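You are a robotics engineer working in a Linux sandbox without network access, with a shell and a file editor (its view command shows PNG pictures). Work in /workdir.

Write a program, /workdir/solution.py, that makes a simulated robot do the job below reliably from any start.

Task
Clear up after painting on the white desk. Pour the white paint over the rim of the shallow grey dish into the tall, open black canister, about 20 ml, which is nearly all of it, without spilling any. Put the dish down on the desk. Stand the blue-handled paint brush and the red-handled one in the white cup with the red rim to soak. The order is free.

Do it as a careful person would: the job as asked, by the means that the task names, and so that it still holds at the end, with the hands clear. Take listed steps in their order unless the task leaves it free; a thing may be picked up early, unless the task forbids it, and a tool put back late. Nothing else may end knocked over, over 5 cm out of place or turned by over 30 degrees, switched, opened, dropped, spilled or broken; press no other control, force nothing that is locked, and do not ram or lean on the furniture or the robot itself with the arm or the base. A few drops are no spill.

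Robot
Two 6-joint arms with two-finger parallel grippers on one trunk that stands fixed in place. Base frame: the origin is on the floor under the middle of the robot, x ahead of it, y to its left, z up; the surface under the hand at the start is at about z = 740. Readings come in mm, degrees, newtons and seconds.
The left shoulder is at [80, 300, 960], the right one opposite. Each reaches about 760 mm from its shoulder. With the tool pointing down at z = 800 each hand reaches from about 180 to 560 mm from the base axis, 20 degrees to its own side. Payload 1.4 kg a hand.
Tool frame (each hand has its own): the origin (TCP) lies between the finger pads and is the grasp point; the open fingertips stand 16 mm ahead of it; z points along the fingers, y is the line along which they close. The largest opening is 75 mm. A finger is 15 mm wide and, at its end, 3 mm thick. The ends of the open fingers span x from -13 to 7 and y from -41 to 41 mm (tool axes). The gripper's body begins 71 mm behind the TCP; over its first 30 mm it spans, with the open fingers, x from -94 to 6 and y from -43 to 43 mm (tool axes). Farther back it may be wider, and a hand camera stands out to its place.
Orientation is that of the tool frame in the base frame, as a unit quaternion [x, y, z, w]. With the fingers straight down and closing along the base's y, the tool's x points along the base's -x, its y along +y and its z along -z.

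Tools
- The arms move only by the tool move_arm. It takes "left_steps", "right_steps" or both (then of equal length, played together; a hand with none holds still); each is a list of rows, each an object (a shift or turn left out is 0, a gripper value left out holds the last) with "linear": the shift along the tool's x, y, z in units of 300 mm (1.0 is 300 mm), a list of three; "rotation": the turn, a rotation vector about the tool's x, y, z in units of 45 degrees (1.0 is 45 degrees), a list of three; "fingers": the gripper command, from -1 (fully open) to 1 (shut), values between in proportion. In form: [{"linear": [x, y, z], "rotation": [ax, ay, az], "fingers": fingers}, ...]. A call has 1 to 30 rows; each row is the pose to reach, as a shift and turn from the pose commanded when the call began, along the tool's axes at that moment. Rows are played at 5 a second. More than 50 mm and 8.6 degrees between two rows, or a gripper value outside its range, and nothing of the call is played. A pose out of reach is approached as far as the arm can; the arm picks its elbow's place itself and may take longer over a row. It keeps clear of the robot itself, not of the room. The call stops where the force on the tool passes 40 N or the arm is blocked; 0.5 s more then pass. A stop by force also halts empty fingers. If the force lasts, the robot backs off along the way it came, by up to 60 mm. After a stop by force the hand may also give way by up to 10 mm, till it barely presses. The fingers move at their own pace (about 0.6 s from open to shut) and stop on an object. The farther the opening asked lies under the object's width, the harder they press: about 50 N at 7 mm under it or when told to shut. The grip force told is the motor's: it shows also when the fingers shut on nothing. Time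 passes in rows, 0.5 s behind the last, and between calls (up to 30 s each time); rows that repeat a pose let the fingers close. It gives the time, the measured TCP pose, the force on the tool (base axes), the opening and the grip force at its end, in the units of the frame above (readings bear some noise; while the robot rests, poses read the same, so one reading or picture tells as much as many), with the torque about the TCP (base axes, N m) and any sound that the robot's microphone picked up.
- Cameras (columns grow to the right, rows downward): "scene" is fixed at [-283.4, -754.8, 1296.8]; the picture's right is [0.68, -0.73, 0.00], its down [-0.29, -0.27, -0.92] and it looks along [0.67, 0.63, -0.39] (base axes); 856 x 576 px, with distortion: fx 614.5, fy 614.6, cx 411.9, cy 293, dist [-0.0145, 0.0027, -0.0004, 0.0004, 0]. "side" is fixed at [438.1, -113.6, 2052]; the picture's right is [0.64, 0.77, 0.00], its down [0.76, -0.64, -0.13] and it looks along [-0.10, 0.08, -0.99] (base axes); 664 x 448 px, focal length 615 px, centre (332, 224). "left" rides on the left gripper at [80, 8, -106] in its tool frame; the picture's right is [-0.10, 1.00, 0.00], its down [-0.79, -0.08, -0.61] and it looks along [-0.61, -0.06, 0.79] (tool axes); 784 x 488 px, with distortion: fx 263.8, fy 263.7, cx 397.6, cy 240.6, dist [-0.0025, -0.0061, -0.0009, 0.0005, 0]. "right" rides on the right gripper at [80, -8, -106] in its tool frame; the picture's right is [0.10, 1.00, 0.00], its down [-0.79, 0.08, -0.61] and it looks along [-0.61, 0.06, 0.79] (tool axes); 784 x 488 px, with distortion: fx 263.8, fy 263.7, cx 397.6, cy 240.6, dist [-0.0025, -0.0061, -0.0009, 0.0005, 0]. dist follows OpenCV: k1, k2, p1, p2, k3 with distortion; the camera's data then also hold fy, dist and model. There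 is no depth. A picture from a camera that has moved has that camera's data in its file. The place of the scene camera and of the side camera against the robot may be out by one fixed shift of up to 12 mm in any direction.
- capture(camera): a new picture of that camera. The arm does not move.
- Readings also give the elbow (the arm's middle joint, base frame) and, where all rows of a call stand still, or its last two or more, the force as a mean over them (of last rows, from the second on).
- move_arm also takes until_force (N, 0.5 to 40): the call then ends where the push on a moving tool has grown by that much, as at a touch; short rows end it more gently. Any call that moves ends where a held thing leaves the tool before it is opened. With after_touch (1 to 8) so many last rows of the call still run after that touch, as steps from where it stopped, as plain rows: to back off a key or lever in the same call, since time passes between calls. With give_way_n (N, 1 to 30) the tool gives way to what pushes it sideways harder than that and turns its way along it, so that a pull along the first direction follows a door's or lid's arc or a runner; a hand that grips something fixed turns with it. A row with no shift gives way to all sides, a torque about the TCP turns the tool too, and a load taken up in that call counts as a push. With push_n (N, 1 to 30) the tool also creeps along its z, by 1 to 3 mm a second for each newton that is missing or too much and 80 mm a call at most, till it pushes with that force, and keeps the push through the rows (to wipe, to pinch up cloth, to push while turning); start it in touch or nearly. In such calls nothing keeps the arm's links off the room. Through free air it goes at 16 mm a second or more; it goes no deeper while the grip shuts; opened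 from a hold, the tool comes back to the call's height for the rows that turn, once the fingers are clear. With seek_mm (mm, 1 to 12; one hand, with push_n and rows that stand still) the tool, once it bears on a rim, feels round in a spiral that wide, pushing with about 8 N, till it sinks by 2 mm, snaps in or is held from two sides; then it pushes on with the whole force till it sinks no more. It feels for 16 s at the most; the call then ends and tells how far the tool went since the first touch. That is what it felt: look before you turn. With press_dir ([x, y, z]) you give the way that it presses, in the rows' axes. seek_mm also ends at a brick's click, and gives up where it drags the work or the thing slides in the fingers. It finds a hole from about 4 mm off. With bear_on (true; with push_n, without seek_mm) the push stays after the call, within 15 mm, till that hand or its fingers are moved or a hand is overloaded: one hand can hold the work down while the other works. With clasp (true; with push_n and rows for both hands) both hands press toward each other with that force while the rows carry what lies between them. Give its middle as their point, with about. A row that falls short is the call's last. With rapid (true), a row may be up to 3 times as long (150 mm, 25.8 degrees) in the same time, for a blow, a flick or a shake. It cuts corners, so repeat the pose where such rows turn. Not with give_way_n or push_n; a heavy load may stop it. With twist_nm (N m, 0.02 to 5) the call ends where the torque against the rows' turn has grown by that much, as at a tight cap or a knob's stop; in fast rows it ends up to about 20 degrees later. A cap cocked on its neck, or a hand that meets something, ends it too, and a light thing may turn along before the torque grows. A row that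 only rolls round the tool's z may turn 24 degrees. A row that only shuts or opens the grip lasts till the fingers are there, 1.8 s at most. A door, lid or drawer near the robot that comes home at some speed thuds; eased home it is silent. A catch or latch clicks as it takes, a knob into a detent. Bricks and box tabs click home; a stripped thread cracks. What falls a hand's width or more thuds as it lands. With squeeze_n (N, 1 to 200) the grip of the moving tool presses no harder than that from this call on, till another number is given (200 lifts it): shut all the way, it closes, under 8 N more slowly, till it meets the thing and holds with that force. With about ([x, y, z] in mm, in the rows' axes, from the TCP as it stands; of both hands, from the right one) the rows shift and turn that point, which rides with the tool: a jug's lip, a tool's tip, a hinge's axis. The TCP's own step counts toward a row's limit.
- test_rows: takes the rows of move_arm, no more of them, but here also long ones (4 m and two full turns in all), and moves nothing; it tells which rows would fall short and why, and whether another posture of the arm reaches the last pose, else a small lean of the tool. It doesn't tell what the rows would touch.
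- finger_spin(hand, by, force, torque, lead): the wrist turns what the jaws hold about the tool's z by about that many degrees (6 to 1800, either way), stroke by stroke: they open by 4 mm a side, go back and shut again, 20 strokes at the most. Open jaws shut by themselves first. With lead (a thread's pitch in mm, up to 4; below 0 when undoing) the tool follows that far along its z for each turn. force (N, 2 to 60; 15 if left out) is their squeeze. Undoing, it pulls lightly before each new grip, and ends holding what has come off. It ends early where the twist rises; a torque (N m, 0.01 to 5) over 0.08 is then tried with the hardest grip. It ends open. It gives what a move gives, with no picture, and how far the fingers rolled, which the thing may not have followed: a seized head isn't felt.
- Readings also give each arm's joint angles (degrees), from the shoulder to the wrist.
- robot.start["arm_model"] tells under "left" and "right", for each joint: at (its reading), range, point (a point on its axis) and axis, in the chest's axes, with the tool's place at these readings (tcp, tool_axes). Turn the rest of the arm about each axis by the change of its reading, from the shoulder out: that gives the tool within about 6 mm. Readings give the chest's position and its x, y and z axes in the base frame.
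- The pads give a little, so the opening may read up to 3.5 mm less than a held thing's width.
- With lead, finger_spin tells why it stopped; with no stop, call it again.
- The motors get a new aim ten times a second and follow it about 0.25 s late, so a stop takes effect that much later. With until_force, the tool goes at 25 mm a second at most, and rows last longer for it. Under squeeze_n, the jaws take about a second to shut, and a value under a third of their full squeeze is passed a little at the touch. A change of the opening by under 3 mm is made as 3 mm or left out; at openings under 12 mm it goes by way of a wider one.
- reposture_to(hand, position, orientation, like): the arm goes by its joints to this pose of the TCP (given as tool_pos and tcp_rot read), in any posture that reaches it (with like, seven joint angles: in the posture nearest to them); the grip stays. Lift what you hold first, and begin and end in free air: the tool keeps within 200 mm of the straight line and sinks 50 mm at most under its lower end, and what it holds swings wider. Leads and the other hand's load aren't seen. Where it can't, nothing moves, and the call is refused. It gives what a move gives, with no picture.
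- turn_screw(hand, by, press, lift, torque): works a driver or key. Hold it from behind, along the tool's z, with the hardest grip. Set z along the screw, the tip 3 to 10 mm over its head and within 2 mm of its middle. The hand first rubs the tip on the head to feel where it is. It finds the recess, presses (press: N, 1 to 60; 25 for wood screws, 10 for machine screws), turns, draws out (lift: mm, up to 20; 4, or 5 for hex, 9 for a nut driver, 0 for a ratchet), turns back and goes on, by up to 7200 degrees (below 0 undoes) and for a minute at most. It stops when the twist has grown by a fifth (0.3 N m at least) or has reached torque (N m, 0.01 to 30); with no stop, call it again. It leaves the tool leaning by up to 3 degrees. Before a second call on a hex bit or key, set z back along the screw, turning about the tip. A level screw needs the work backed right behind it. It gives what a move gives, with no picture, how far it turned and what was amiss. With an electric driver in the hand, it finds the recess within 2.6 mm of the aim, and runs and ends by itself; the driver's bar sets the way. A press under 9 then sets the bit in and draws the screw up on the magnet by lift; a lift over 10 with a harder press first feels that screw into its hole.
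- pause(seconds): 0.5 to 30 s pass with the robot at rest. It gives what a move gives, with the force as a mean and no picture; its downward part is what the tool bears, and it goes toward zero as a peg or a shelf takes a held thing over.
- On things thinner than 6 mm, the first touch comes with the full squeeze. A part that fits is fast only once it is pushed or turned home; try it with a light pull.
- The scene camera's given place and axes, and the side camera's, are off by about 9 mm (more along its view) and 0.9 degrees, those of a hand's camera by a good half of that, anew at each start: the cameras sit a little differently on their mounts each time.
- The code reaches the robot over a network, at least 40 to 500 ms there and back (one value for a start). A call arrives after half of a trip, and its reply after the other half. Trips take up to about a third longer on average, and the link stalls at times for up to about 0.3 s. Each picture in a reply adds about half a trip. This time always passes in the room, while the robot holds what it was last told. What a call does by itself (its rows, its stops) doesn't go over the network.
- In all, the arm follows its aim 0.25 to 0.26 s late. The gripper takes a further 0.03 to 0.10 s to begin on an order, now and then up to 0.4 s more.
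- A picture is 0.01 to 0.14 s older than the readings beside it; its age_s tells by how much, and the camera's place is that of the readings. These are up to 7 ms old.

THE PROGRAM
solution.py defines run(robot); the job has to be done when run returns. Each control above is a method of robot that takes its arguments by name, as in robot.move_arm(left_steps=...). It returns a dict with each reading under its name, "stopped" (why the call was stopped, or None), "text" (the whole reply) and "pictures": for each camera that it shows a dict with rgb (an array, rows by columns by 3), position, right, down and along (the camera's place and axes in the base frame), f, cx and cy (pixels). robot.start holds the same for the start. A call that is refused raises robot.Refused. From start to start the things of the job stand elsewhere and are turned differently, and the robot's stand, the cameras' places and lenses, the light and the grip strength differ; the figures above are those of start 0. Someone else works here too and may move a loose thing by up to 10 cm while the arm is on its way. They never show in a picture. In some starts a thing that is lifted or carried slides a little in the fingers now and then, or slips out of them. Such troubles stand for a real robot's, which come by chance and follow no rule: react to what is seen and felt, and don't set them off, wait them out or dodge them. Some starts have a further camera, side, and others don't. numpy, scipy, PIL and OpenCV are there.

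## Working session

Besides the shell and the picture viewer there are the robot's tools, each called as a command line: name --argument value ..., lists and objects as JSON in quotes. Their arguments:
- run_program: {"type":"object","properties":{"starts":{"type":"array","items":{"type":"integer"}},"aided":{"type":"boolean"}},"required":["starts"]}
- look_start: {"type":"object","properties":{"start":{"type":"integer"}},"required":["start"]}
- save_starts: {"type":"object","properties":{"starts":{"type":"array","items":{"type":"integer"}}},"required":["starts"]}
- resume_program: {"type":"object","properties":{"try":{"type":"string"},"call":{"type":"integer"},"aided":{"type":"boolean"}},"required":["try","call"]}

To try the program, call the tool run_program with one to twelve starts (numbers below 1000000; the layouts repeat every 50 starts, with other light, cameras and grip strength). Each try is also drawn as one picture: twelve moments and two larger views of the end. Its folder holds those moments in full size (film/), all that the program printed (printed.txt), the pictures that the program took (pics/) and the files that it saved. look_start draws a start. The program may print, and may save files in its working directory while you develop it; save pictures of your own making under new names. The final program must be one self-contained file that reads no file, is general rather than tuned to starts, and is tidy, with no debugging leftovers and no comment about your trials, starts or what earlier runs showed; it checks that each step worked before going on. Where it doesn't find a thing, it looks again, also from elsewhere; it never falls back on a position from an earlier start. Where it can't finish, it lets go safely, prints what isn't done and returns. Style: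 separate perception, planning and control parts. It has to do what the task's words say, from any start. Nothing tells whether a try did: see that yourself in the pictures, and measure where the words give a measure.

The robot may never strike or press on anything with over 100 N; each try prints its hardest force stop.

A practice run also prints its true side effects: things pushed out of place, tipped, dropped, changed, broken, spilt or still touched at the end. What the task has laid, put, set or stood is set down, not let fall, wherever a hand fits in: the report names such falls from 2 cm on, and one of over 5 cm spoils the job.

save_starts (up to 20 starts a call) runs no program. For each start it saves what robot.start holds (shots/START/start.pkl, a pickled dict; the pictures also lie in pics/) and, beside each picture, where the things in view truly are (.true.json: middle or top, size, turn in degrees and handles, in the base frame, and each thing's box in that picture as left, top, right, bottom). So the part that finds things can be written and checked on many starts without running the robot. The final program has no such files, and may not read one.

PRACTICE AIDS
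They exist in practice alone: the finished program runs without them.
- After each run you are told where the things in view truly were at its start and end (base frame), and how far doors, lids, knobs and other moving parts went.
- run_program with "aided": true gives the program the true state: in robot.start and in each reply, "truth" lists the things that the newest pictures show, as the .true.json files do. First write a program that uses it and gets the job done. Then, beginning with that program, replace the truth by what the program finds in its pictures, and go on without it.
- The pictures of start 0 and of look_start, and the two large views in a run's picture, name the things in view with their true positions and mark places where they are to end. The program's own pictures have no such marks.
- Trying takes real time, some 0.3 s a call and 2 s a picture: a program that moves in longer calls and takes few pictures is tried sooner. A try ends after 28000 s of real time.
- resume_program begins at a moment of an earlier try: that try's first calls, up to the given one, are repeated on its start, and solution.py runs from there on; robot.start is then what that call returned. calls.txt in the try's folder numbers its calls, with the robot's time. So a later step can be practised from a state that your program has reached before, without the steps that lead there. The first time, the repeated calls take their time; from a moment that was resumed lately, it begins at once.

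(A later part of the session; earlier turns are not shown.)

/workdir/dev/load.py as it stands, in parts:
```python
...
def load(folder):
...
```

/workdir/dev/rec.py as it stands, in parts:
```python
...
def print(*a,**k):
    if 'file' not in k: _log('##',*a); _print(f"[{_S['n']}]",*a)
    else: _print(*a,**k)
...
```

run_program --starts '[443,444,445,446,447,448,501,507,513,519,525,529]'

```text
start 443: the program ran to its end; ended at 283 s after 165 calls; force stops 0; side effects: none; picture: runs/030_start443/film.png
truly, at the start (base frame, mm): mixing dish middle [389.0, 60.0, 748.0], turned -49.0 degrees; canister middle [542.0, 159.0, 820.0], turned 6.0 degrees; white hobby desk top [460.0, 0.0, 740.0], turned -180.0 degrees; paint brush middle [401.0, -219.0, 743.0], turned 180.0 degrees; rinsing cup middle [541.0, 31.0, 783.0], turned 37.0 degrees; paint brush middle [481.0, -239.0, 743.0], turned -180.0 degrees; canister lid middle [380.0, 270.0, 751.0], turned -180.0 degrees; paper sheet middle [400.0, 458.0, 862.0], its own corners [[581.0, 475.0, 862.0], [324.0, 623.0, 861.0], [219.0, 441.0, 859.0], [476.0, 294.0, 851.0]], 100% lying open; shoe box lid middle [454.0, 474.0, 861.0], turned to -0.0 degrees (shut 0.0, open 125.0); shoe box middle [454.0, 474.0, 799.0], turned -180.0 degrees; bag clip middle [537.0, -390.0, 749.0], turned 165.0 degrees; bag clip jaw middle [535.0, -402.0, 749.0], turned to -0.0 degrees (shut 0.0, open 32.0); soda bottle middle [495.0, -515.0, 852.0], turned -165.0 degrees; lid middle [495.0, -515.0, 959.0], turned -165.0 degrees; glue cap middle [606.0, -150.0, 928.0], turned -162.0 degrees; paper note middle [614.0, -337.0, 741.0], its own corners [[657.0, -292.0, 740.0], [558.0, -309.0, 740.0], [571.0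, -383.0, 740.0], [670.0, -365.0, 740.0]], 100% lying open
truly, at the end (base frame, mm): mixing dish middle [390.0, 56.0, 748.0], turned -73.0 degrees; canister middle [542.0, 159.0, 820.0], turned 7.0 degrees; white hobby desk top [460.0, 0.0, 740.0], turned -180.0 degrees; paint brush middle [563.0, 41.0, 817.0], turned -90.0 degrees; rinsing cup middle [541.0, 31.0, 783.0], turned 37.0 degrees; paint brush middle [559.0, 48.0, 818.0], turned -164.0 degrees; paper sheet middle [400.0, 458.0, 862.0], its own corners [[581.0, 475.0, 862.0], [324.0, 623.0, 861.0], [219.0, 441.0, 859.0], [476.0, 294.0, 851.0]], 100% lying open; shoe box lid middle [454.0, 474.0, 861.0], turned to -0.0 degrees (shut 0.0, open 125.0); lid middle [495.0, -515.0, 959.0], turned -165.0 degrees; canister lid middle [380.0, 270.0, 751.0], turned -180.0 degrees; shoe box middle [454.0, 474.0, 799.0], turned -180.0 degrees; soda bottle middle [495.0, -515.0, 852.0], turned -165.0 degrees; bag clip middle [537.0, -390.0, 749.0], turned 165.0 degrees; glue cap middle [606.0, -150.0, 928.0], turned -162.0 degrees; bag clip jaw middle [535.0, -402.0, 749.0], turned to -0.0 degrees (shut 0.0, open 32.0); glue bottle middle [606.0, -150.0, 826.0], turned -162.0 degrees
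truly, parts that move: shoe box lid turns from 0 (shut) to 125 (open) degrees: -0 at the start, -0 to -0 on the way, -0 at the end; bag clip jaw turns from 0 (shut) to 32 (open) degrees: -0 at the start, -0 to -0 on the way, -0 at the end; printer power switch turns from 0 (shut) to 44 (open) degrees: -0 at the start, -0 to -0 on the way, -0 at the end

start 444: the program ran to its end; ended at 345 s after 165 calls; force stops 0; side effects: none; picture: runs/030_start444/film.png
truly, at the start (base frame, mm): mixing dish middle [392.0, 49.0, 748.0], turned 175.0 degrees; canister middle [552.0, 129.0, 820.0], turned -49.0 degrees; white hobby desk top [460.0, 0.0, 740.0], turned -180.0 degrees; paint brush middle [401.0, -219.0, 743.0], turned 180.0 degrees; rinsing cup middle [523.0, -35.0, 783.0], turned 175.0 degrees; paint brush middle [481.0, -239.0, 743.0], turned -180.0 degrees; canister lid middle [380.0, 270.0, 751.0], turned -180.0 degrees; paper sheet middle [400.0, 458.0, 862.0], its own corners [[581.0, 475.0, 862.0], [324.0, 623.0, 861.0], [219.0, 441.0, 859.0], [476.0, 294.0, 851.0]], 100% lying open; shoe box lid middle [454.0, 474.0, 861.0], turned to -0.0 degrees (shut 0.0, open 125.0); bag clip middle [537.0, -390.0, 749.0], turned 165.0 degrees; shoe box middle [454.0, 474.0, 799.0], turned -180.0 degrees; bag clip jaw middle [535.0, -402.0, 749.0], turned to -0.0 degrees (shut 0.0, open 32.0); soda bottle middle [495.0, -515.0, 852.0], turned -165.0 degrees; lid middle [495.0, -515.0, 959.0], turned -165.0 degrees; glue cap middle [606.0, -150.0, 928.0], turned -162.0 degrees; paper note middle [614.0, -337.0, 741.0], its own corners [[657.0, -292.0, 740.0], [558.0, -309.0, 740.0], [571.0, -383.0, 740.0], [670.0, -365.0, 740.0]],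 100% lying open
truly, at the end (base frame, mm): mixing dish middle [397.0, 50.0, 748.0], turned 174.0 degrees; canister middle [552.0, 129.0, 820.0], turned -48.0 degrees; white hobby desk top [460.0, 0.0, 740.0], turned -180.0 degrees; paint brush middle [546.0, -27.0, 817.0], turned -101.0 degrees; rinsing cup middle [523.0, -35.0, 783.0], turned 175.0 degrees; paint brush middle [540.0, -15.0, 818.0], turned 156.0 degrees; paper sheet middle [400.0, 458.0, 862.0], its own corners [[581.0, 475.0, 862.0], [324.0, 623.0, 861.0], [219.0, 441.0, 859.0], [476.0, 294.0, 851.0]], 100% lying open; shoe box lid middle [454.0, 474.0, 861.0], turned to -0.0 degrees (shut 0.0, open 125.0); lid middle [495.0, -515.0, 959.0], turned -165.0 degrees; canister lid middle [380.0, 270.0, 751.0], turned -180.0 degrees; soda bottle middle [495.0, -515.0, 852.0], turned -165.0 degrees; shoe box middle [454.0, 474.0, 799.0], turned -180.0 degrees; bag clip middle [537.0, -390.0, 749.0], turned 165.0 degrees; bag clip jaw middle [535.0, -402.0, 749.0], turned to -0.0 degrees (shut 0.0, open 32.0); glue cap middle [606.0, -150.0, 928.0], turned -162.0 degrees; glue bottle middle [606.0, -150.0, 826.0], turned -162.0 degrees
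truly, parts that move: shoe box lid turns from 0 (shut) to 125 (open) degrees: -0 at the start, -0 to -0 on the way, -0 at the end; bag clip jaw turns from 0 (shut) to 32 (open) degrees: -0 at the start, -0 to -0 on the way, -0 at the end; printer power switch turns from 0 (shut) to 44 (open) degrees: -0 at the start, -0 to -0 on the way, -0 at the end

start 445: the program ran to its end; ended at 347 s after 166 calls; force stops 0; side effects: none; picture: runs/030_start445/film.png
truly, at the start (base frame, mm): mixing dish middle [519.0, 6.0, 748.0], turned 172.0 degrees; canister middle [593.0, 177.0, 820.0], turned -9.0 degrees; white hobby desk top [510.0, 0.0, 740.0], turned -180.0 degrees; paint brush middle [451.0, -219.0, 743.0], turned 180.0 degrees; rinsing cup middle [634.0, -11.0, 783.0], turned -5.0 degrees; paint brush middle [531.0, -239.0, 743.0], turned -180.0 degrees; canister lid middle [430.0, 270.0, 751.0], turned -180.0 degrees; paper sheet middle [450.0, 458.0, 862.0], its own corners [[631.0, 475.0, 862.0], [374.0, 623.0, 861.0], [269.0, 441.0, 859.0], [526.0, 294.0, 851.0]], 100% lying open; shoe box lid middle [504.0, 474.0, 861.0], turned to -0.0 degrees (shut 0.0, open 125.0); shoe box middle [504.0, 474.0, 799.0], turned -180.0 degrees; bag clip middle [587.0, -390.0, 749.0], turned 165.0 degrees; bag clip jaw middle [585.0, -402.0, 749.0], turned to -0.0 degrees (shut 0.0, open 32.0); soda bottle middle [545.0, -515.0, 852.0], turned -165.0 degrees; lid middle [545.0, -515.0, 959.0], turned -165.0 degrees; glue cap middle [656.0, -150.0, 928.0], turned -162.0 degrees; paper note middle [664.0, -337.0, 741.0], its own corners [[707.0, -292.0, 740.0], [608.0, -309.0, 740.0], [621.0, -383.0, 740.0], [720.0, -365.0, 740.0]], 100%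 lying open
truly, at the end (base frame, mm): mixing dish middle [521.0, 3.0, 748.0], turned 169.0 degrees; canister middle [593.0, 177.0, 820.0], turned -9.0 degrees; white hobby desk top [510.0, 0.0, 740.0], turned -180.0 degrees; paint brush middle [657.0, -2.0, 817.0], turned -170.0 degrees; rinsing cup middle [634.0, -11.0, 783.0], turned -5.0 degrees; paint brush middle [659.0, -13.0, 818.0], turned 166.0 degrees; paper sheet middle [450.0, 458.0, 862.0], its own corners [[631.0, 475.0, 862.0], [374.0, 623.0, 861.0], [269.0, 441.0, 859.0], [526.0, 294.0, 851.0]], 100% lying open; shoe box lid middle [504.0, 474.0, 861.0], turned to -0.0 degrees (shut 0.0, open 125.0); lid middle [545.0, -515.0, 959.0], turned -165.0 degrees; canister lid middle [430.0, 270.0, 751.0], turned -180.0 degrees; shoe box middle [504.0, 474.0, 799.0], turned -180.0 degrees; soda bottle middle [545.0, -515.0, 852.0], turned -165.0 degrees; bag clip jaw middle [585.0, -402.0, 749.0], turned to -0.0 degrees (shut 0.0, open 32.0); bag clip middle [587.0, -390.0, 749.0], turned 165.0 degrees; glue cap middle [656.0, -150.0, 928.0], turned -162.0 degrees; glue bottle middle [656.0, -150.0, 826.0], turned -162.0 degrees
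truly, parts that move: shoe box lid turns from 0 (shut) to 125 (open) degrees: -0 at the start, -0 to -0 on the way, -0 at the end; bag clip jaw turns from 0 (shut) to 32 (open) degrees: -0 at the start, -0 to -0 on the way, -0 at the end; printer nozzle heat knob turns from 0 (shut) to 280 (open) degrees: 0 at the start, 0 to 0 on the way, 0 at the end; printer power switch turns from 0 (shut) to 44 (open) degrees: -0 at the start, -0 to -0 on the way, -0 at the end

start 446: the program ran to its end; ended at 301 s after 166 calls; force stops 0; side effects: none; picture: runs/030_start446/film.png
truly, at the start (base frame, mm): mixing dish middle [359.0, 84.0, 748.0], turned -79.0 degrees; canister middle [600.0, 138.0, 820.0], turned 141.0 degrees; white hobby desk top [460.0, -50.0, 740.0], turned -180.0 degrees; paint brush middle [401.0, -269.0, 743.0], turned 180.0 degrees; rinsing cup middle [574.0, -14.0, 783.0], turned -114.0 degrees; paint brush middle [481.0, -289.0, 743.0], turned -180.0 degrees; paper sheet middle [400.0, 408.0, 862.0], its own corners [[581.0, 425.0, 862.0], [324.0, 573.0, 861.0], [219.0, 391.0, 859.0], [476.0, 244.0, 851.0]], 100% lying open; shoe box lid middle [454.0, 424.0, 861.0], turned to -0.0 degrees (shut 0.0, open 125.0); canister lid middle [380.0, 220.0, 751.0], turned -180.0 degrees; shoe box middle [454.0, 424.0, 799.0], turned -180.0 degrees; glue cap middle [606.0, -200.0, 928.0], turned -162.0 degrees; glue bottle middle [606.0, -200.0, 826.0], turned -162.0 degrees; bag clip middle [537.0, -440.0, 749.0], turned 165.0 degrees; bag clip jaw middle [535.0, -452.0, 749.0], turned to -0.0 degrees (shut 0.0, open 32.0); paper note middle [614.0, -387.0, 741.0], its own corners [[657.0, -342.0, 740.0], [558.0, -359.0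, 740.0], [571.0, -433.0, 740.0], [670.0, -415.0, 740.0]], 100% lying open; soda bottle middle [495.0, -565.0, 852.0], turned -165.0 degrees
truly, at the end (base frame, mm): mixing dish middle [361.0, 83.0, 748.0], turned -93.0 degrees; canister middle [600.0, 138.0, 820.0], turned 141.0 degrees; white hobby desk top [460.0, -50.0, 740.0], turned -180.0 degrees; paint brush middle [593.0, 3.0, 817.0], turned 7.0 degrees; rinsing cup middle [574.0, -14.0, 783.0], turned -114.0 degrees; paint brush middle [599.0, -8.0, 817.0], turned 141.0 degrees; paper sheet middle [400.0, 408.0, 862.0], its own corners [[581.0, 425.0, 862.0], [324.0, 573.0, 861.0], [219.0, 391.0, 859.0], [476.0, 244.0, 851.0]], 100% lying open; shoe box lid middle [454.0, 424.0, 861.0], turned to -0.0 degrees (shut 0.0, open 125.0); lid middle [495.0, -565.0, 959.0], turned -165.0 degrees; shoe box middle [454.0, 424.0, 799.0], turned -180.0 degrees; canister lid middle [380.0, 220.0, 751.0], turned -180.0 degrees; glue cap middle [606.0, -200.0, 928.0], turned -162.0 degrees; soda bottle middle [495.0, -565.0, 852.0], turned -165.0 degrees; bag clip middle [537.0, -440.0, 749.0], turned 165.0 degrees; bag clip jaw middle [535.0, -452.0, 749.0], turned to -0.0 degrees (shut 0.0, open 32.0); glue bottle middle [606.0, -200.0, 826.0], turned -162.0 degrees
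truly, parts that move: shoe box lid turns from 0 (shut) to 125 (open) degrees: -0 at the start, -0 to -0 on the way, -0 at the end; bag clip jaw turns from 0 (shut) to 32 (open) degrees: -0 at the start, -0 to -0 on the way, -0 at the end

start 447: the program ran to its end; ended at 295 s after 174 calls; force stops 0; side effects: none; picture: runs/030_start447/film.png
truly, at the start (base frame, mm): mixing dish middle [458.0, -53.0, 748.0], turned -9.0 degrees; canister middle [638.0, 232.0, 820.0], turned 165.0 degrees; white hobby desk top [510.0, 0.0, 740.0], turned -180.0 degrees; paint brush middle [451.0, -219.0, 743.0], turned 180.0 degrees; rinsing cup middle [599.0, -6.0, 783.0], turned -172.0 degrees; paint brush middle [531.0, -239.0, 743.0], turned -180.0 degrees; canister lid middle [430.0, 270.0, 751.0], turned -180.0 degrees; paper sheet middle [450.0, 458.0, 862.0], its own corners [[631.0, 475.0, 862.0], [374.0, 623.0, 861.0], [269.0, 441.0, 859.0], [526.0, 294.0, 851.0]], 100% lying open; shoe box lid middle [504.0, 474.0, 861.0], turned to -0.0 degrees (shut 0.0, open 125.0); shoe box middle [504.0, 474.0, 799.0], turned -180.0 degrees; bag clip middle [587.0, -390.0, 749.0], turned 165.0 degrees; bag clip jaw middle [585.0, -402.0, 749.0], turned to -0.0 degrees (shut 0.0, open 32.0); soda bottle middle [545.0, -515.0, 852.0], turned -165.0 degrees; lid middle [545.0, -515.0, 959.0], turned -165.0 degrees; glue cap middle [656.0, -150.0, 928.0], turned -162.0 degrees; paper note middle [664.0, -337.0, 741.0], its own corners [[707.0, -292.0, 740.0], [608.0, -309.0, 740.0], [621.0, -383.0, 740.0], [720.0, -365.0, 740.0]], 100% lying open
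truly, at the end (base frame, mm): mixing dish middle [457.0, -58.0, 748.0], turned -9.0 degrees; canister middle [638.0, 232.0, 820.0], turned 165.0 degrees; white hobby desk top [510.0, 0.0, 740.0], turned -180.0 degrees; paint brush middle [621.0, 4.0, 817.0], turned 85.0 degrees; rinsing cup middle [599.0, -6.0, 783.0], turned -172.0 degrees; paint brush middle [617.0, 12.0, 818.0], turned 152.0 degrees; paper sheet middle [450.0, 458.0, 862.0], its own corners [[631.0, 475.0, 862.0], [374.0, 623.0, 861.0], [269.0, 441.0, 859.0], [526.0, 294.0, 851.0]], 100% lying open; shoe box lid middle [504.0, 474.0, 861.0], turned to -0.0 degrees (shut 0.0, open 125.0); lid middle [545.0, -515.0, 959.0], turned -165.0 degrees; canister lid middle [430.0, 270.0, 751.0], turned -180.0 degrees; shoe box middle [504.0, 474.0, 799.0], turned -180.0 degrees; soda bottle middle [545.0, -515.0, 852.0], turned -165.0 degrees; bag clip jaw middle [585.0, -402.0, 749.0], turned to -0.0 degrees (shut 0.0, open 32.0); bag clip middle [587.0, -390.0, 749.0], turned 165.0 degrees; glue cap middle [656.0, -150.0, 928.0], turned -162.0 degrees; glue bottle middle [656.0, -150.0, 826.0], turned -162.0 degrees
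truly, parts that move: shoe box lid turns from 0 (shut) to 125 (open) degrees: -0 at the start, -0 to -0 on the way, -0 at the end; bag clip jaw turns from 0 (shut) to 32 (open) degrees: -0 at the start, -0 to -0 on the way, -0 at the end; printer nozzle heat knob turns from 0 (shut) to 280 (open) degrees: 0 at the start, 0 to 0 on the way, 0 at the end

start 448: the program ran to its end; ended at 293 s after 167 calls; force stops 0; side effects: none; picture: runs/030_start448/film.png
truly, at the start (base frame, mm): mixing dish middle [423.0, 78.0, 748.0], turned -30.0 degrees; canister middle [583.0, 158.0, 820.0], turned -162.0 degrees; white hobby desk top [510.0, -50.0, 740.0], turned -180.0 degrees; paint brush middle [451.0, -269.0, 743.0], turned 180.0 degrees; rinsing cup middle [533.0, -91.0, 783.0], turned -10.0 degrees; paint brush middle [531.0, -289.0, 743.0], turned -180.0 degrees; paper sheet middle [450.0, 408.0, 862.0], its own corners [[631.0, 425.0, 862.0], [374.0, 573.0, 861.0], [269.0, 391.0, 859.0], [526.0, 244.0, 851.0]], 100% lying open; canister lid middle [430.0, 220.0, 751.0], turned -180.0 degrees; shoe box lid middle [504.0, 424.0, 861.0], turned to -0.0 degrees (shut 0.0, open 125.0); shoe box middle [504.0, 424.0, 799.0], turned -180.0 degrees; bag clip middle [587.0, -440.0, 749.0], turned 165.0 degrees; bag clip jaw middle [585.0, -452.0, 749.0], turned to -0.0 degrees (shut 0.0, open 32.0); glue cap middle [656.0, -200.0, 928.0], turned -162.0 degrees; glue bottle middle [656.0, -200.0, 826.0], turned -162.0 degrees; soda bottle middle [545.0, -565.0, 852.0], turned -165.0 degrees; lid middle [545.0, -565.0, 959.0], turned -165.0 degrees
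truly, at the end (base frame, mm): mixing dish middle [423.0, 77.0, 748.0], turned -29.0 degrees; canister middle [583.0, 158.0, 820.0], turned -162.0 degrees; white hobby desk top [510.0, -50.0, 740.0], turned -180.0 degrees; paint brush middle [556.0, -82.0, 817.0], turned 106.0 degrees; rinsing cup middle [533.0, -91.0, 783.0], turned -10.0 degrees; paint brush middle [560.0, -93.0, 820.0], turned 94.0 degrees; paper sheet middle [450.0, 408.0, 862.0], its own corners [[631.0, 425.0, 862.0], [374.0, 573.0, 861.0], [269.0, 391.0, 859.0], [526.0, 244.0, 851.0]], 100% lying open; shoe box lid middle [504.0, 424.0, 861.0], turned to -0.0 degrees (shut 0.0, open 125.0); canister lid middle [430.0, 220.0, 751.0], turned -180.0 degrees; shoe box middle [504.0, 424.0, 799.0], turned -180.0 degrees; lid middle [545.0, -565.0, 959.0], turned -165.0 degrees; glue cap middle [656.0, -200.0, 928.0], turned -162.0 degrees; soda bottle middle [545.0, -565.0, 852.0], turned -165.0 degrees; bag clip middle [587.0, -440.0, 749.0], turned 165.0 degrees; bag clip jaw middle [585.0, -452.0, 749.0], turned to -0.0 degrees (shut 0.0, open 32.0); glue bottle middle [656.0, -200.0, 826.0], turned -162.0 degrees
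truly, parts that move: shoe box lid turns from 0 (shut) to 125 (open) degrees: -0 at the start, -0 to -0 on the way, -0 at the end; bag clip jaw turns from 0 (shut) to 32 (open) degrees: -0 at the start, -0 to -0 on the way, -0 at the end

start 501: the program ran to its end; ended at 279 s after 165 calls; force stops 0; side effects: none; picture: runs/030_start501/film.png
truly, at the start (base frame, mm): mixing dish middle [420.0, 16.0, 748.0], turned 114.0 degrees; canister middle [604.0, 228.0, 820.0], turned -55.0 degrees; white hobby desk top [510.0, 0.0, 740.0], turned -180.0 degrees; paint brush middle [451.0, -219.0, 743.0], turned 180.0 degrees; rinsing cup middle [590.0, 90.0, 783.0], turned -23.0 degrees; paint brush middle [531.0, -239.0, 743.0], turned -180.0 degrees; canister lid middle [430.0, 270.0, 751.0], turned -180.0 degrees; paper sheet middle [450.0, 458.0, 862.0], its own corners [[631.0, 475.0, 862.0], [374.0, 623.0, 861.0], [269.0, 441.0, 859.0], [526.0, 294.0, 851.0]], 100% lying open; shoe box lid middle [504.0, 474.0, 861.0], turned to -0.0 degrees (shut 0.0, open 125.0); shoe box middle [504.0, 474.0, 799.0], turned -180.0 degrees; bag clip middle [587.0, -390.0, 749.0], turned 165.0 degrees; bag clip jaw middle [585.0, -402.0, 749.0], turned to -0.0 degrees (shut 0.0, open 32.0); soda bottle middle [545.0, -515.0, 852.0], turned -165.0 degrees; lid middle [545.0, -515.0, 959.0], turned -165.0 degrees; glue cap middle [656.0, -150.0, 928.0], turned -162.0 degrees; paper note middle [664.0, -337.0, 741.0], its own corners [[707.0, -292.0, 740.0], [608.0, -309.0, 740.0], [621.0, -383.0, 740.0], [720.0, -365.0, 740.0]], 100% lying open
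truly, at the end (base frame, mm): mixing dish middle [420.0, 12.0, 748.0], turned 112.0 degrees; canister middle [604.0, 228.0, 820.0], turned -55.0 degrees; white hobby desk top [510.0, 0.0, 740.0], turned -180.0 degrees; paint brush middle [612.0, 102.0, 817.0], turned -137.0 degrees; rinsing cup middle [590.0, 90.0, 783.0], turned -23.0 degrees; paint brush middle [607.0, 108.0, 817.0], turned -151.0 degrees; paper sheet middle [450.0, 458.0, 862.0], its own corners [[631.0, 475.0, 862.0], [374.0, 623.0, 861.0], [269.0, 441.0, 859.0], [526.0, 294.0, 851.0]], 100% lying open; shoe box lid middle [504.0, 474.0, 861.0], turned to -0.0 degrees (shut 0.0, open 125.0); lid middle [545.0, -515.0, 959.0], turned -165.0 degrees; canister lid middle [430.0, 270.0, 751.0], turned -180.0 degrees; shoe box middle [504.0, 474.0, 799.0], turned -180.0 degrees; soda bottle middle [545.0, -515.0, 852.0], turned -165.0 degrees; bag clip jaw middle [585.0, -402.0, 749.0], turned to -0.0 degrees (shut 0.0, open 32.0); bag clip middle [587.0, -390.0, 749.0], turned 165.0 degrees; glue cap middle [656.0, -150.0, 928.0], turned -162.0 degrees; glue bottle middle [656.0, -150.0, 826.0], turned -162.0 degrees
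truly, parts that move: shoe box lid turns from 0 (shut) to 125 (open) degrees: -0 at the start, -0 to -0 on the way, -0 at the end; bag clip jaw turns from 0 (shut) to 32 (open) degrees: -0 at the start, -0 to -0 on the way, -0 at the end; printer nozzle heat knob turns from 0 (shut) to 280 (open) degrees: 0 at the start, 0 to 0 on the way, 0 at the end

start 507: the program ran to its end; ended at 299 s after 168 calls; force stops 0; side effects: none; picture: runs/030_start507/film.png
truly, at the start (base frame, mm): mixing dish middle [382.0, -102.0, 748.0], turned 15.0 degrees; canister middle [509.0, 188.0, 820.0], turned -97.0 degrees; white hobby desk top [460.0, -50.0, 740.0], turned -180.0 degrees; paint brush middle [401.0, -269.0, 743.0], turned 180.0 degrees; rinsing cup middle [527.0, -2.0, 783.0], turned 65.0 degrees; paint brush middle [481.0, -289.0, 743.0], turned -180.0 degrees; paper sheet middle [400.0, 408.0, 862.0], its own corners [[581.0, 425.0, 862.0], [324.0, 573.0, 861.0], [219.0, 391.0, 859.0], [476.0, 244.0, 851.0]], 100% lying open; shoe box lid middle [454.0, 424.0, 861.0], turned to -0.0 degrees (shut 0.0, open 125.0); canister lid middle [380.0, 220.0, 751.0], turned -180.0 degrees; shoe box middle [454.0, 424.0, 799.0], turned -180.0 degrees; glue cap middle [606.0, -200.0, 928.0], turned -162.0 degrees; bag clip middle [537.0, -440.0, 749.0], turned 165.0 degrees; glue bottle middle [606.0, -200.0, 826.0], turned -162.0 degrees; bag clip jaw middle [535.0, -452.0, 749.0], turned to -0.0 degrees (shut 0.0, open 32.0); paper note middle [614.0, -387.0, 741.0], its own corners [[657.0, -342.0, 740.0], [558.0, -359.0, 740.0], [571.0, -433.0, 740.0], [670.0, -415.0, 740.0]], 100% lying open; soda bottle middle [495.0, -565.0, 852.0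], turned -165.0 degrees
truly, at the end (base frame, mm): mixing dish middle [382.0, -106.0, 748.0], turned 14.0 degrees; canister middle [509.0, 188.0, 820.0], turned -96.0 degrees; white hobby desk top [460.0, -50.0, 740.0], turned -180.0 degrees; paint brush middle [546.0, 14.0, 817.0], turned 22.0 degrees; rinsing cup middle [527.0, -2.0, 783.0], turned 65.0 degrees; paint brush middle [551.0, 5.0, 817.0], turned 92.0 degrees; paper sheet middle [400.0, 408.0, 862.0], its own corners [[581.0, 425.0, 862.0], [324.0, 573.0, 861.0], [219.0, 391.0, 859.0], [476.0, 244.0, 851.0]], 100% lying open; shoe box lid middle [454.0, 424.0, 861.0], turned to -0.0 degrees (shut 0.0, open 125.0); lid middle [495.0, -565.0, 959.0], turned -165.0 degrees; shoe box middle [454.0, 424.0, 799.0], turned -180.0 degrees; canister lid middle [380.0, 220.0, 751.0], turned -180.0 degrees; glue cap middle [606.0, -200.0, 928.0], turned -162.0 degrees; soda bottle middle [495.0, -565.0, 852.0], turned -165.0 degrees; bag clip middle [537.0, -440.0, 749.0], turned 165.0 degrees; bag clip jaw middle [535.0, -452.0, 749.0], turned to -0.0 degrees (shut 0.0, open 32.0); glue bottle middle [606.0, -200.0, 826.0], turned -162.0 degrees
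truly, parts that move: shoe box lid turns from 0 (shut) to 125 (open) degrees: -0 at the start, -0 to -0 on the way, -0 at the end; bag clip jaw turns from 0 (shut) to 32 (open) degrees: -0 at the start, -0 to -0 on the way, -0 at the end

start 513: the program ran to its end; ended at 309 s after 170 calls; force stops 0; side effects: none; picture: runs/030_start513/film.png
truly, at the start (base frame, mm): mixing dish middle [531.0, -38.0, 748.0], turned -105.0 degrees; canister middle [558.0, 150.0, 820.0], turned -110.0 degrees; white hobby desk top [510.0, 0.0, 740.0], turned -180.0 degrees; paint brush middle [451.0, -219.0, 743.0], turned 180.0 degrees; rinsing cup middle [651.0, 13.0, 783.0], turned 106.0 degrees; paint brush middle [531.0, -239.0, 743.0], turned -180.0 degrees; canister lid middle [430.0, 270.0, 751.0], turned -180.0 degrees; paper sheet middle [450.0, 458.0, 862.0], its own corners [[631.0, 475.0, 862.0], [374.0, 623.0, 861.0], [269.0, 441.0, 859.0], [526.0, 294.0, 851.0]], 100% lying open; shoe box lid middle [504.0, 474.0, 861.0], turned to -0.0 degrees (shut 0.0, open 125.0); shoe box middle [504.0, 474.0, 799.0], turned -180.0 degrees; bag clip middle [587.0, -390.0, 749.0], turned 165.0 degrees; bag clip jaw middle [585.0, -402.0, 749.0], turned to -0.0 degrees (shut 0.0, open 32.0); soda bottle middle [545.0, -515.0, 852.0], turned -165.0 degrees; lid middle [545.0, -515.0, 959.0], turned -165.0 degrees; glue cap middle [656.0, -150.0, 928.0], turned -162.0 degrees; paper note middle [664.0, -337.0, 741.0], its own corners [[707.0, -292.0, 740.0], [608.0, -309.0, 740.0], [621.0, -383.0, 740.0], [720.0, -365.0, 740.0]], 100% lying open
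truly, at the end (base frame, mm): mixing dish middle [531.0, -40.0, 748.0], turned -96.0 degrees; canister middle [558.0, 150.0, 820.0], turned -110.0 degrees; white hobby desk top [510.0, 0.0, 740.0], turned -180.0 degrees; paint brush middle [665.0, 33.0, 817.0], turned 111.0 degrees; rinsing cup middle [651.0, 13.0, 783.0], turned 106.0 degrees; paint brush middle [671.0, 28.0, 818.0], turned 101.0 degrees; paper sheet middle [450.0, 458.0, 862.0], its own corners [[631.0, 475.0, 862.0], [374.0, 623.0, 861.0], [269.0, 441.0, 859.0], [526.0, 294.0, 851.0]], 100% lying open; shoe box lid middle [504.0, 474.0, 861.0], turned to -0.0 degrees (shut 0.0, open 125.0); lid middle [545.0, -515.0, 959.0], turned -165.0 degrees; canister lid middle [430.0, 270.0, 751.0], turned -180.0 degrees; shoe box middle [504.0, 474.0, 799.0], turned -180.0 degrees; soda bottle middle [545.0, -515.0, 852.0], turned -165.0 degrees; bag clip jaw middle [585.0, -402.0, 749.0], turned to -0.0 degrees (shut 0.0, open 32.0); bag clip middle [587.0, -390.0, 749.0], turned 165.0 degrees; glue cap middle [656.0, -150.0, 928.0], turned -162.0 degrees; glue bottle middle [656.0, -150.0, 826.0], turned -162.0 degrees
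truly, parts that move: shoe box lid turns from 0 (shut) to 125 (open) degrees: -0 at the start, -0 to -0 on the way, -0 at the end; bag clip jaw turns from 0 (shut) to 32 (open) degrees: -0 at the start, -0 to -0 on the way, -0 at the end; printer nozzle heat knob turns from 0 (shut) to 280 (open) degrees: 0 at the start, 0 to 0 on the way, 0 at the end

start 519: the program ran to its end; ended at 347 s after 172 calls; force stops 0; side effects: none; picture: runs/030_start519/film.png
truly, at the start (base frame, mm): mixing dish middle [476.0, -5.0, 748.0], turned -81.0 degrees; canister middle [637.0, 219.0, 820.0], turned -63.0 degrees; white hobby desk top [510.0, 0.0, 740.0], turned -180.0 degrees; paint brush middle [451.0, -219.0, 743.0], turned 180.0 degrees; rinsing cup middle [607.0, 69.0, 783.0], turned -109.0 degrees; paint brush middle [531.0, -239.0, 743.0], turned -180.0 degrees; canister lid middle [430.0, 270.0, 751.0], turned -180.0 degrees; paper sheet middle [450.0, 458.0, 862.0], its own corners [[631.0, 475.0, 862.0], [374.0, 623.0, 861.0], [269.0, 441.0, 859.0], [526.0, 294.0, 851.0]], 100% lying open; shoe box lid middle [504.0, 474.0, 861.0], turned to -0.0 degrees (shut 0.0, open 125.0); shoe box middle [504.0, 474.0, 799.0], turned -180.0 degrees; bag clip middle [587.0, -390.0, 749.0], turned 165.0 degrees; bag clip jaw middle [585.0, -402.0, 749.0], turned to -0.0 degrees (shut 0.0, open 32.0); soda bottle middle [545.0, -515.0, 852.0], turned -165.0 degrees; lid middle [545.0, -515.0, 959.0], turned -165.0 degrees; glue cap middle [656.0, -150.0, 928.0], turned -162.0 degrees; paper note middle [664.0, -337.0, 741.0], its own corners [[707.0, -292.0, 740.0], [608.0, -309.0, 740.0], [621.0, -383.0, 740.0], [720.0, -365.0, 740.0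]], 100% lying open
truly, at the end (base frame, mm): mixing dish middle [475.0, -7.0, 748.0], turned -79.0 degrees; canister middle [637.0, 219.0, 820.0], turned -63.0 degrees; white hobby desk top [510.0, 0.0, 740.0], turned -180.0 degrees; paint brush middle [614.0, 93.0, 817.0], turned 145.0 degrees; rinsing cup middle [607.0, 69.0, 783.0], turned -109.0 degrees; paint brush middle [624.0, 88.0, 818.0], turned -115.0 degrees; paper sheet middle [450.0, 458.0, 862.0], its own corners [[631.0, 475.0, 862.0], [374.0, 623.0, 861.0], [269.0, 441.0, 859.0], [526.0, 294.0, 851.0]], 100% lying open; shoe box lid middle [504.0, 474.0, 861.0], turned to -0.0 degrees (shut 0.0, open 125.0); lid middle [545.0, -515.0, 959.0], turned -165.0 degrees; canister lid middle [430.0, 270.0, 751.0], turned -180.0 degrees; shoe box middle [504.0, 474.0, 799.0], turned -180.0 degrees; soda bottle middle [545.0, -515.0, 852.0], turned -165.0 degrees; bag clip middle [587.0, -390.0, 749.0], turned 165.0 degrees; bag clip jaw middle [585.0, -402.0, 749.0], turned to -0.0 degrees (shut 0.0, open 32.0); glue cap middle [656.0, -150.0, 928.0], turned -162.0 degrees; glue bottle middle [656.0, -150.0, 826.0], turned -162.0 degrees
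truly, parts that move: shoe box lid turns from 0 (shut) to 125 (open) degrees: -0 at the start, -0 to -0 on the way, -0 at the end; bag clip jaw turns from 0 (shut) to 32 (open) degrees: -0 at the start, -0 to -0 on the way, -0 at the end; printer nozzle heat knob turns from 0 (shut) to 280 (open) degrees: 0 at the start, 0 to 0 on the way, 0 at the end; printer power switch turns from 0 (shut) to 44 (open) degrees: -0 at the start, -0 to -0 on the way, -0 at the end

start 525: the program ran to its end; ended at 296 s after 167 calls; force stops 0; side effects: none; picture: runs/030_start525/film.png
truly, at the start (base frame, mm): mixing dish middle [432.0, -33.0, 748.0], turned -2.0 degrees; canister middle [536.0, 157.0, 820.0], turned -168.0 degrees; white hobby desk top [460.0, -50.0, 740.0], turned -180.0 degrees; paint brush middle [401.0, -269.0, 743.0], turned 180.0 degrees; rinsing cup middle [580.0, -72.0, 783.0], turned 86.0 degrees; paint brush middle [481.0, -289.0, 743.0], turned -180.0 degrees; paper sheet middle [400.0, 408.0, 862.0], its own corners [[581.0, 425.0, 862.0], [324.0, 573.0, 861.0], [219.0, 391.0, 859.0], [476.0, 244.0, 851.0]], 100% lying open; shoe box lid middle [454.0, 424.0, 861.0], turned to -0.0 degrees (shut 0.0, open 125.0); canister lid middle [380.0, 220.0, 751.0], turned -180.0 degrees; shoe box middle [454.0, 424.0, 799.0], turned -180.0 degrees; glue cap middle [606.0, -200.0, 928.0], turned -162.0 degrees; glue bottle middle [606.0, -200.0, 826.0], turned -162.0 degrees; bag clip middle [537.0, -440.0, 749.0], turned 165.0 degrees; bag clip jaw middle [535.0, -452.0, 749.0], turned to -0.0 degrees (shut 0.0, open 32.0); paper note middle [614.0, -387.0, 741.0], its own corners [[657.0, -342.0, 740.0], [558.0, -359.0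, 740.0], [571.0, -433.0, 740.0], [670.0, -415.0, 740.0]], 100% lying open; soda bottle middle [495.0, -565.0, 852.0], turned -165.0 degrees
truly, at the end (base frame, mm): mixing dish middle [434.0, -34.0, 748.0], turned -8.0 degrees; canister middle [536.0, 157.0, 820.0], turned -168.0 degrees; white hobby desk top [460.0, -50.0, 740.0], turned -180.0 degrees; paint brush middle [602.0, -61.0, 817.0], turned 22.0 degrees; rinsing cup middle [580.0, -72.0, 783.0], turned 86.0 degrees; paint brush middle [598.0, -55.0, 818.0], turned 95.0 degrees; paper sheet middle [400.0, 408.0, 862.0], its own corners [[581.0, 425.0, 862.0], [324.0, 573.0, 861.0], [219.0, 391.0, 859.0], [476.0, 244.0, 851.0]], 100% lying open; shoe box lid middle [454.0, 424.0, 861.0], turned to -0.0 degrees (shut 0.0, open 125.0); lid middle [495.0, -565.0, 959.0], turned -165.0 degrees; shoe box middle [454.0, 424.0, 799.0], turned -180.0 degrees; canister lid middle [380.0, 220.0, 751.0], turned -180.0 degrees; glue cap middle [606.0, -200.0, 928.0], turned -162.0 degrees; soda bottle middle [495.0, -565.0, 852.0], turned -165.0 degrees; bag clip middle [537.0, -440.0, 749.0], turned 165.0 degrees; bag clip jaw middle [535.0, -452.0, 749.0], turned to -0.0 degrees (shut 0.0, open 32.0); glue bottle middle [606.0, -200.0, 826.0], turned -162.0 degrees
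truly, parts that move: shoe box lid turns from 0 (shut) to 125 (open) degrees: -0 at the start, -0 to -0 on the way, -0 at the end; bag clip jaw turns from 0 (shut) to 32 (open) degrees: -0 at the start, -0 to -0 on the way, -0 at the end

start 529: the program ran to its end; ended at 321 s after 173 calls; force stops 0; side effects: none; picture: runs/030_start529/film.png
truly, at the start (base frame, mm): mixing dish middle [491.0, 38.0, 748.0], turned -99.0 degrees; canister middle [670.0, 238.0, 820.0], turned -176.0 degrees; white hobby desk top [560.0, 0.0, 740.0], turned -180.0 degrees; paint brush middle [501.0, -219.0, 743.0], turned 180.0 degrees; rinsing cup middle [676.0, 128.0, 783.0], turned -1.0 degrees; paint brush middle [581.0, -239.0, 743.0], turned -180.0 degrees; canister lid middle [480.0, 270.0, 751.0], turned -180.0 degrees; paper sheet middle [500.0, 458.0, 862.0], its own corners [[681.0, 475.0, 862.0], [424.0, 623.0, 861.0], [319.0, 441.0, 859.0], [576.0, 294.0, 851.0]], 100% lying open; shoe box lid middle [554.0, 474.0, 861.0], turned to -0.0 degrees (shut 0.0, open 125.0); shoe box middle [554.0, 474.0, 799.0], turned -180.0 degrees; bag clip middle [637.0, -390.0, 749.0], turned 165.0 degrees; bag clip jaw middle [635.0, -402.0, 749.0], turned to -0.0 degrees (shut 0.0, open 32.0); soda bottle middle [595.0, -515.0, 852.0], turned -165.0 degrees; lid middle [595.0, -515.0, 959.0], turned -165.0 degrees; glue cap middle [706.0, -150.0, 928.0], turned -162.0 degrees; glue bottle middle [706.0, -150.0, 826.0], turned -162.0 degrees
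truly, at the end (base frame, mm): mixing dish middle [492.0, 37.0, 748.0], turned -109.0 degrees; canister middle [670.0, 238.0, 820.0], turned -176.0 degrees; white hobby desk top [560.0, 0.0, 740.0], turned -180.0 degrees; paint brush middle [662.0, 148.0, 817.0], turned -173.0 degrees; rinsing cup middle [676.0, 128.0, 783.0], turned -1.0 degrees; paint brush middle [686.0, 105.0, 818.0], turned 101.0 degrees; paper sheet middle [500.0, 458.0, 862.0], its own corners [[681.0, 475.0, 862.0], [424.0, 623.0, 861.0], [319.0, 441.0, 859.0], [576.0, 294.0, 851.0]], 100% lying open; shoe box lid middle [554.0, 474.0, 861.0], turned to -0.0 degrees (shut 0.0, open 125.0); canister lid middle [480.0, 270.0, 751.0], turned -180.0 degrees; lid middle [595.0, -515.0, 959.0], turned -165.0 degrees; shoe box middle [554.0, 474.0, 799.0], turned -180.0 degrees; soda bottle middle [595.0, -515.0, 852.0], turned -165.0 degrees; bag clip jaw middle [635.0, -402.0, 749.0], turned to -0.0 degrees (shut 0.0, open 32.0); bag clip middle [637.0, -390.0, 749.0], turned 165.0 degrees; glue cap middle [706.0, -150.0, 928.0], turned -162.0 degrees
truly, parts that move: shoe box lid turns from 0 (shut) to 125 (open) degrees: -0 at the start, -0 to -0 on the way, -0 at the end; bag clip jaw turns from 0 (shut) to 32 (open) degrees: -0 at the start, -0 to -0 on the way, -0 at the end; printer power switch turns from 0 (shut) to 44 (open) degrees: -0 at the start, -0 to -0 on the way, -0 at the end
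```

```bash
cd /workdir && python3 - <<'E'
from PIL import Image, ImageDraw
import glob, json, os, numpy as np
T={443:((389,60),(541,31)),444:((392,49),(523,-35)),445:((519,6),(634,-11)),446:((359,84),(574,-14)),447:((458,-53),(599,-6)),448:((423,78),(533,-91)),501:((420,16),(590,90)),507:((382,-102),(527,-2)),513:((531,-38),(651,13)),519:((476,-5),(607,69)),525:((432,-33),(580,-72)),529:((491,38),(676,128))}
S=240
o=Image.new('RGB',(S*6,S*6))
def proj(c,p):
    d=np.array(p)-c['position']; z=d@c['along']
    return c['cx']+c['f']*(d@c['right'])/z, c['cy']+c['f']*(d@c['down'])/z, z
def crop(f,c,p,mm):
    u,v,z=proj(c,p); r=c['f']*mm/z
    return Image.open(f).convert('RGB').crop((int(u-r),int(v-r),int(u+r),int(v+r))).rotate(180).resize((S,S),Image.LANCZOS)
for i,(s,(dish,cup)) in enumerate(T.items()):
    d=f'runs/030_start{s}'
    print(s,repr(open(d+'/printed.txt').read()),end='; ')
    ps=[(f,json.load(open(f[:-3]+'json'))) for f in sorted(glob.glob(d+'/pics/*.png')) if 'left' in f or 'right' in f]
    ps=[(f,{k:np.array(v) if isinstance(v,list) else v for k,v in c.items()}) for f,c in ps]
    D=(*dish,750); C=(*cup,830)
    near=[(f,c) for f,c in ps if 60<proj(c,D)[2]<215 and 120<proj(c,D)[0]<660 and 20<proj(c,D)[1]<175 and c['position'][2]>835]
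    cupv=[(f,c) for f,c in ps[-4:] if proj(c,C)[2]>80 and 60<proj(c,C)[0]<720 and 20<proj(c,C)[1]<330]
    x,y=(i%2)*3*S,(i//2)*S
    for k,(fc,p,mm) in enumerate([(near[0],D,65),(near[-1],D,65),(cupv[-1] if cupv else ps[-1],C,115)]):
        im=crop(*fc,p,mm); ImageDraw.Draw(im).text((3,3),f'{s} {os.path.basename(fc[0])[:-4]}',fill=(255,0,0)); o.paste(im,(x+k*S,y))
o.save('dev/check030.png')
E
echo; md5sum solution.py runs/030_start529/solution.py
```

```text
443 ''; 444 ''; 445 ''; 446 ''; 447 ''; 448 ''; 501 ''; 507 ''; 513 ''; 519 ''; 525 ''; 529 ''; 
9728d447f59de743a72ff111633776b9  solution.py
9728d447f59de743a72ff111633776b9  runs/030_start529/solution.py
```

View /workdir/dev/check030.png

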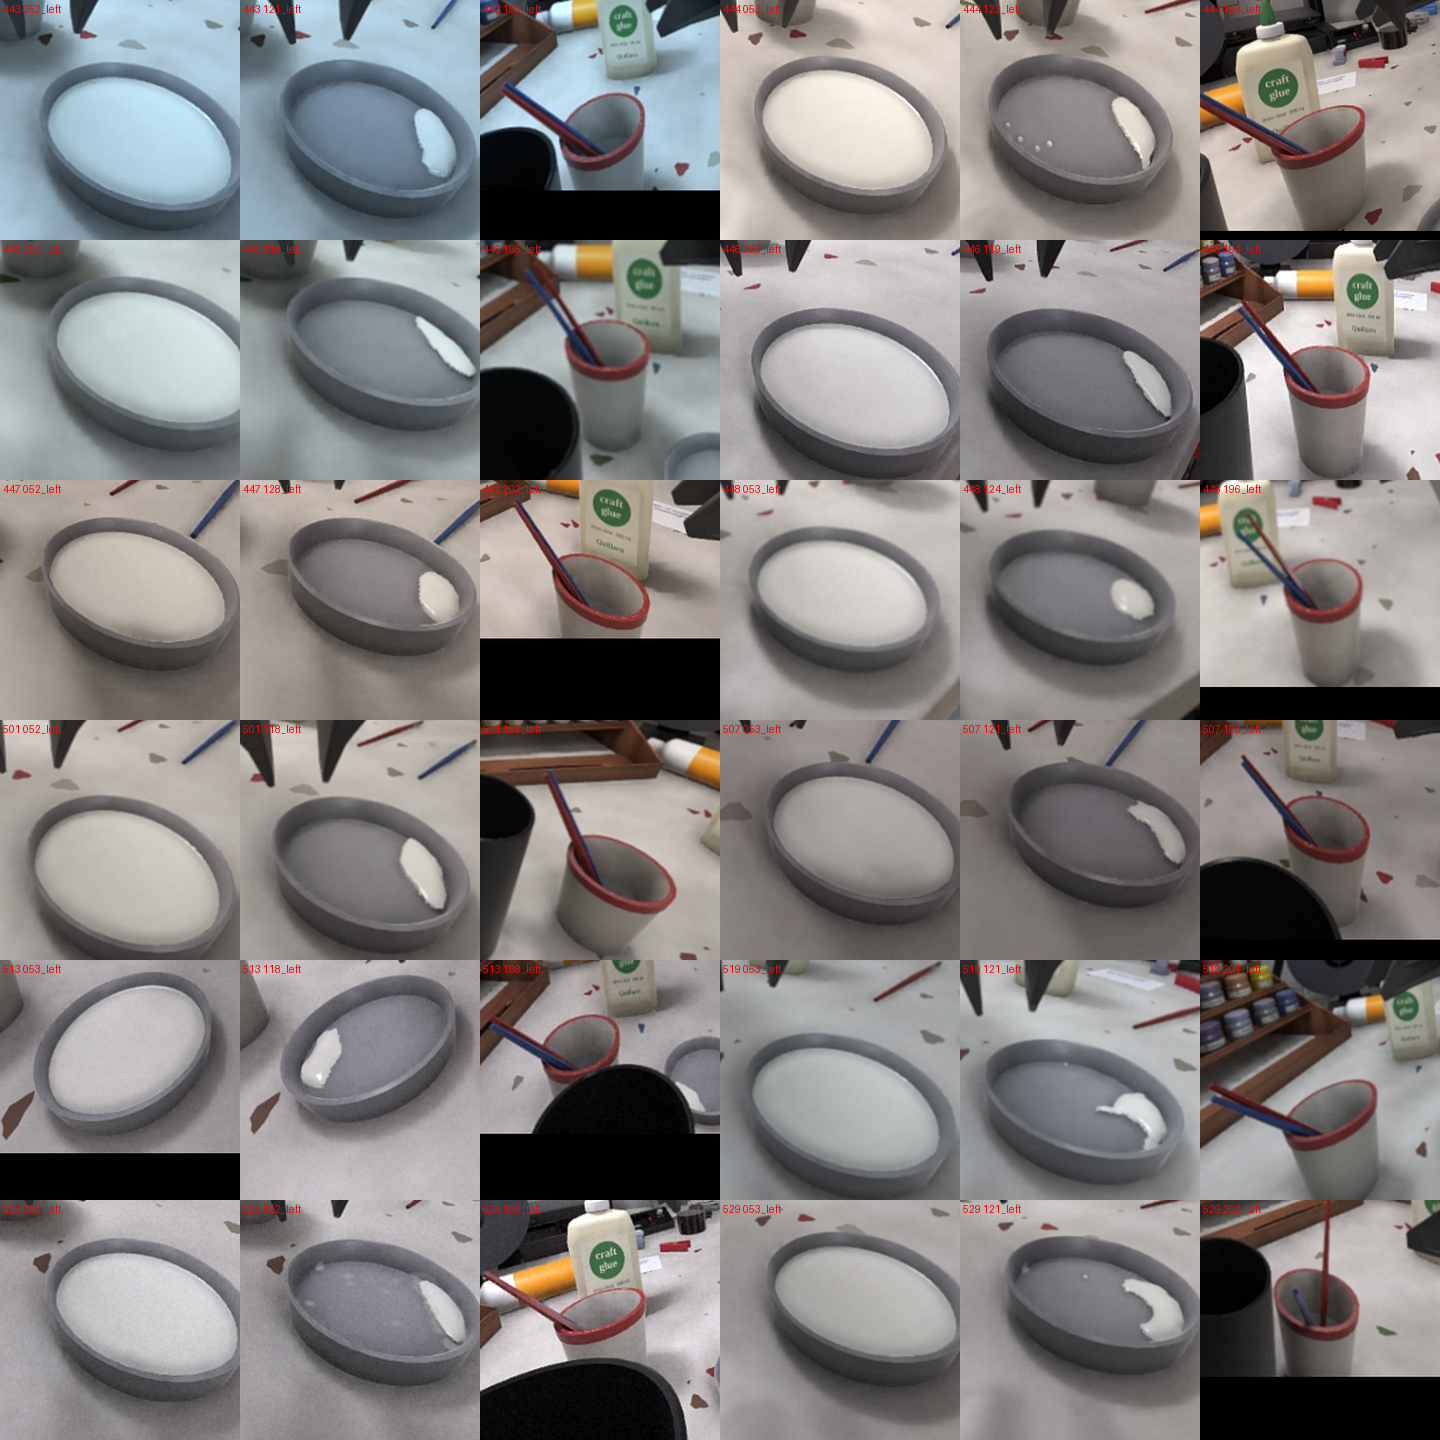

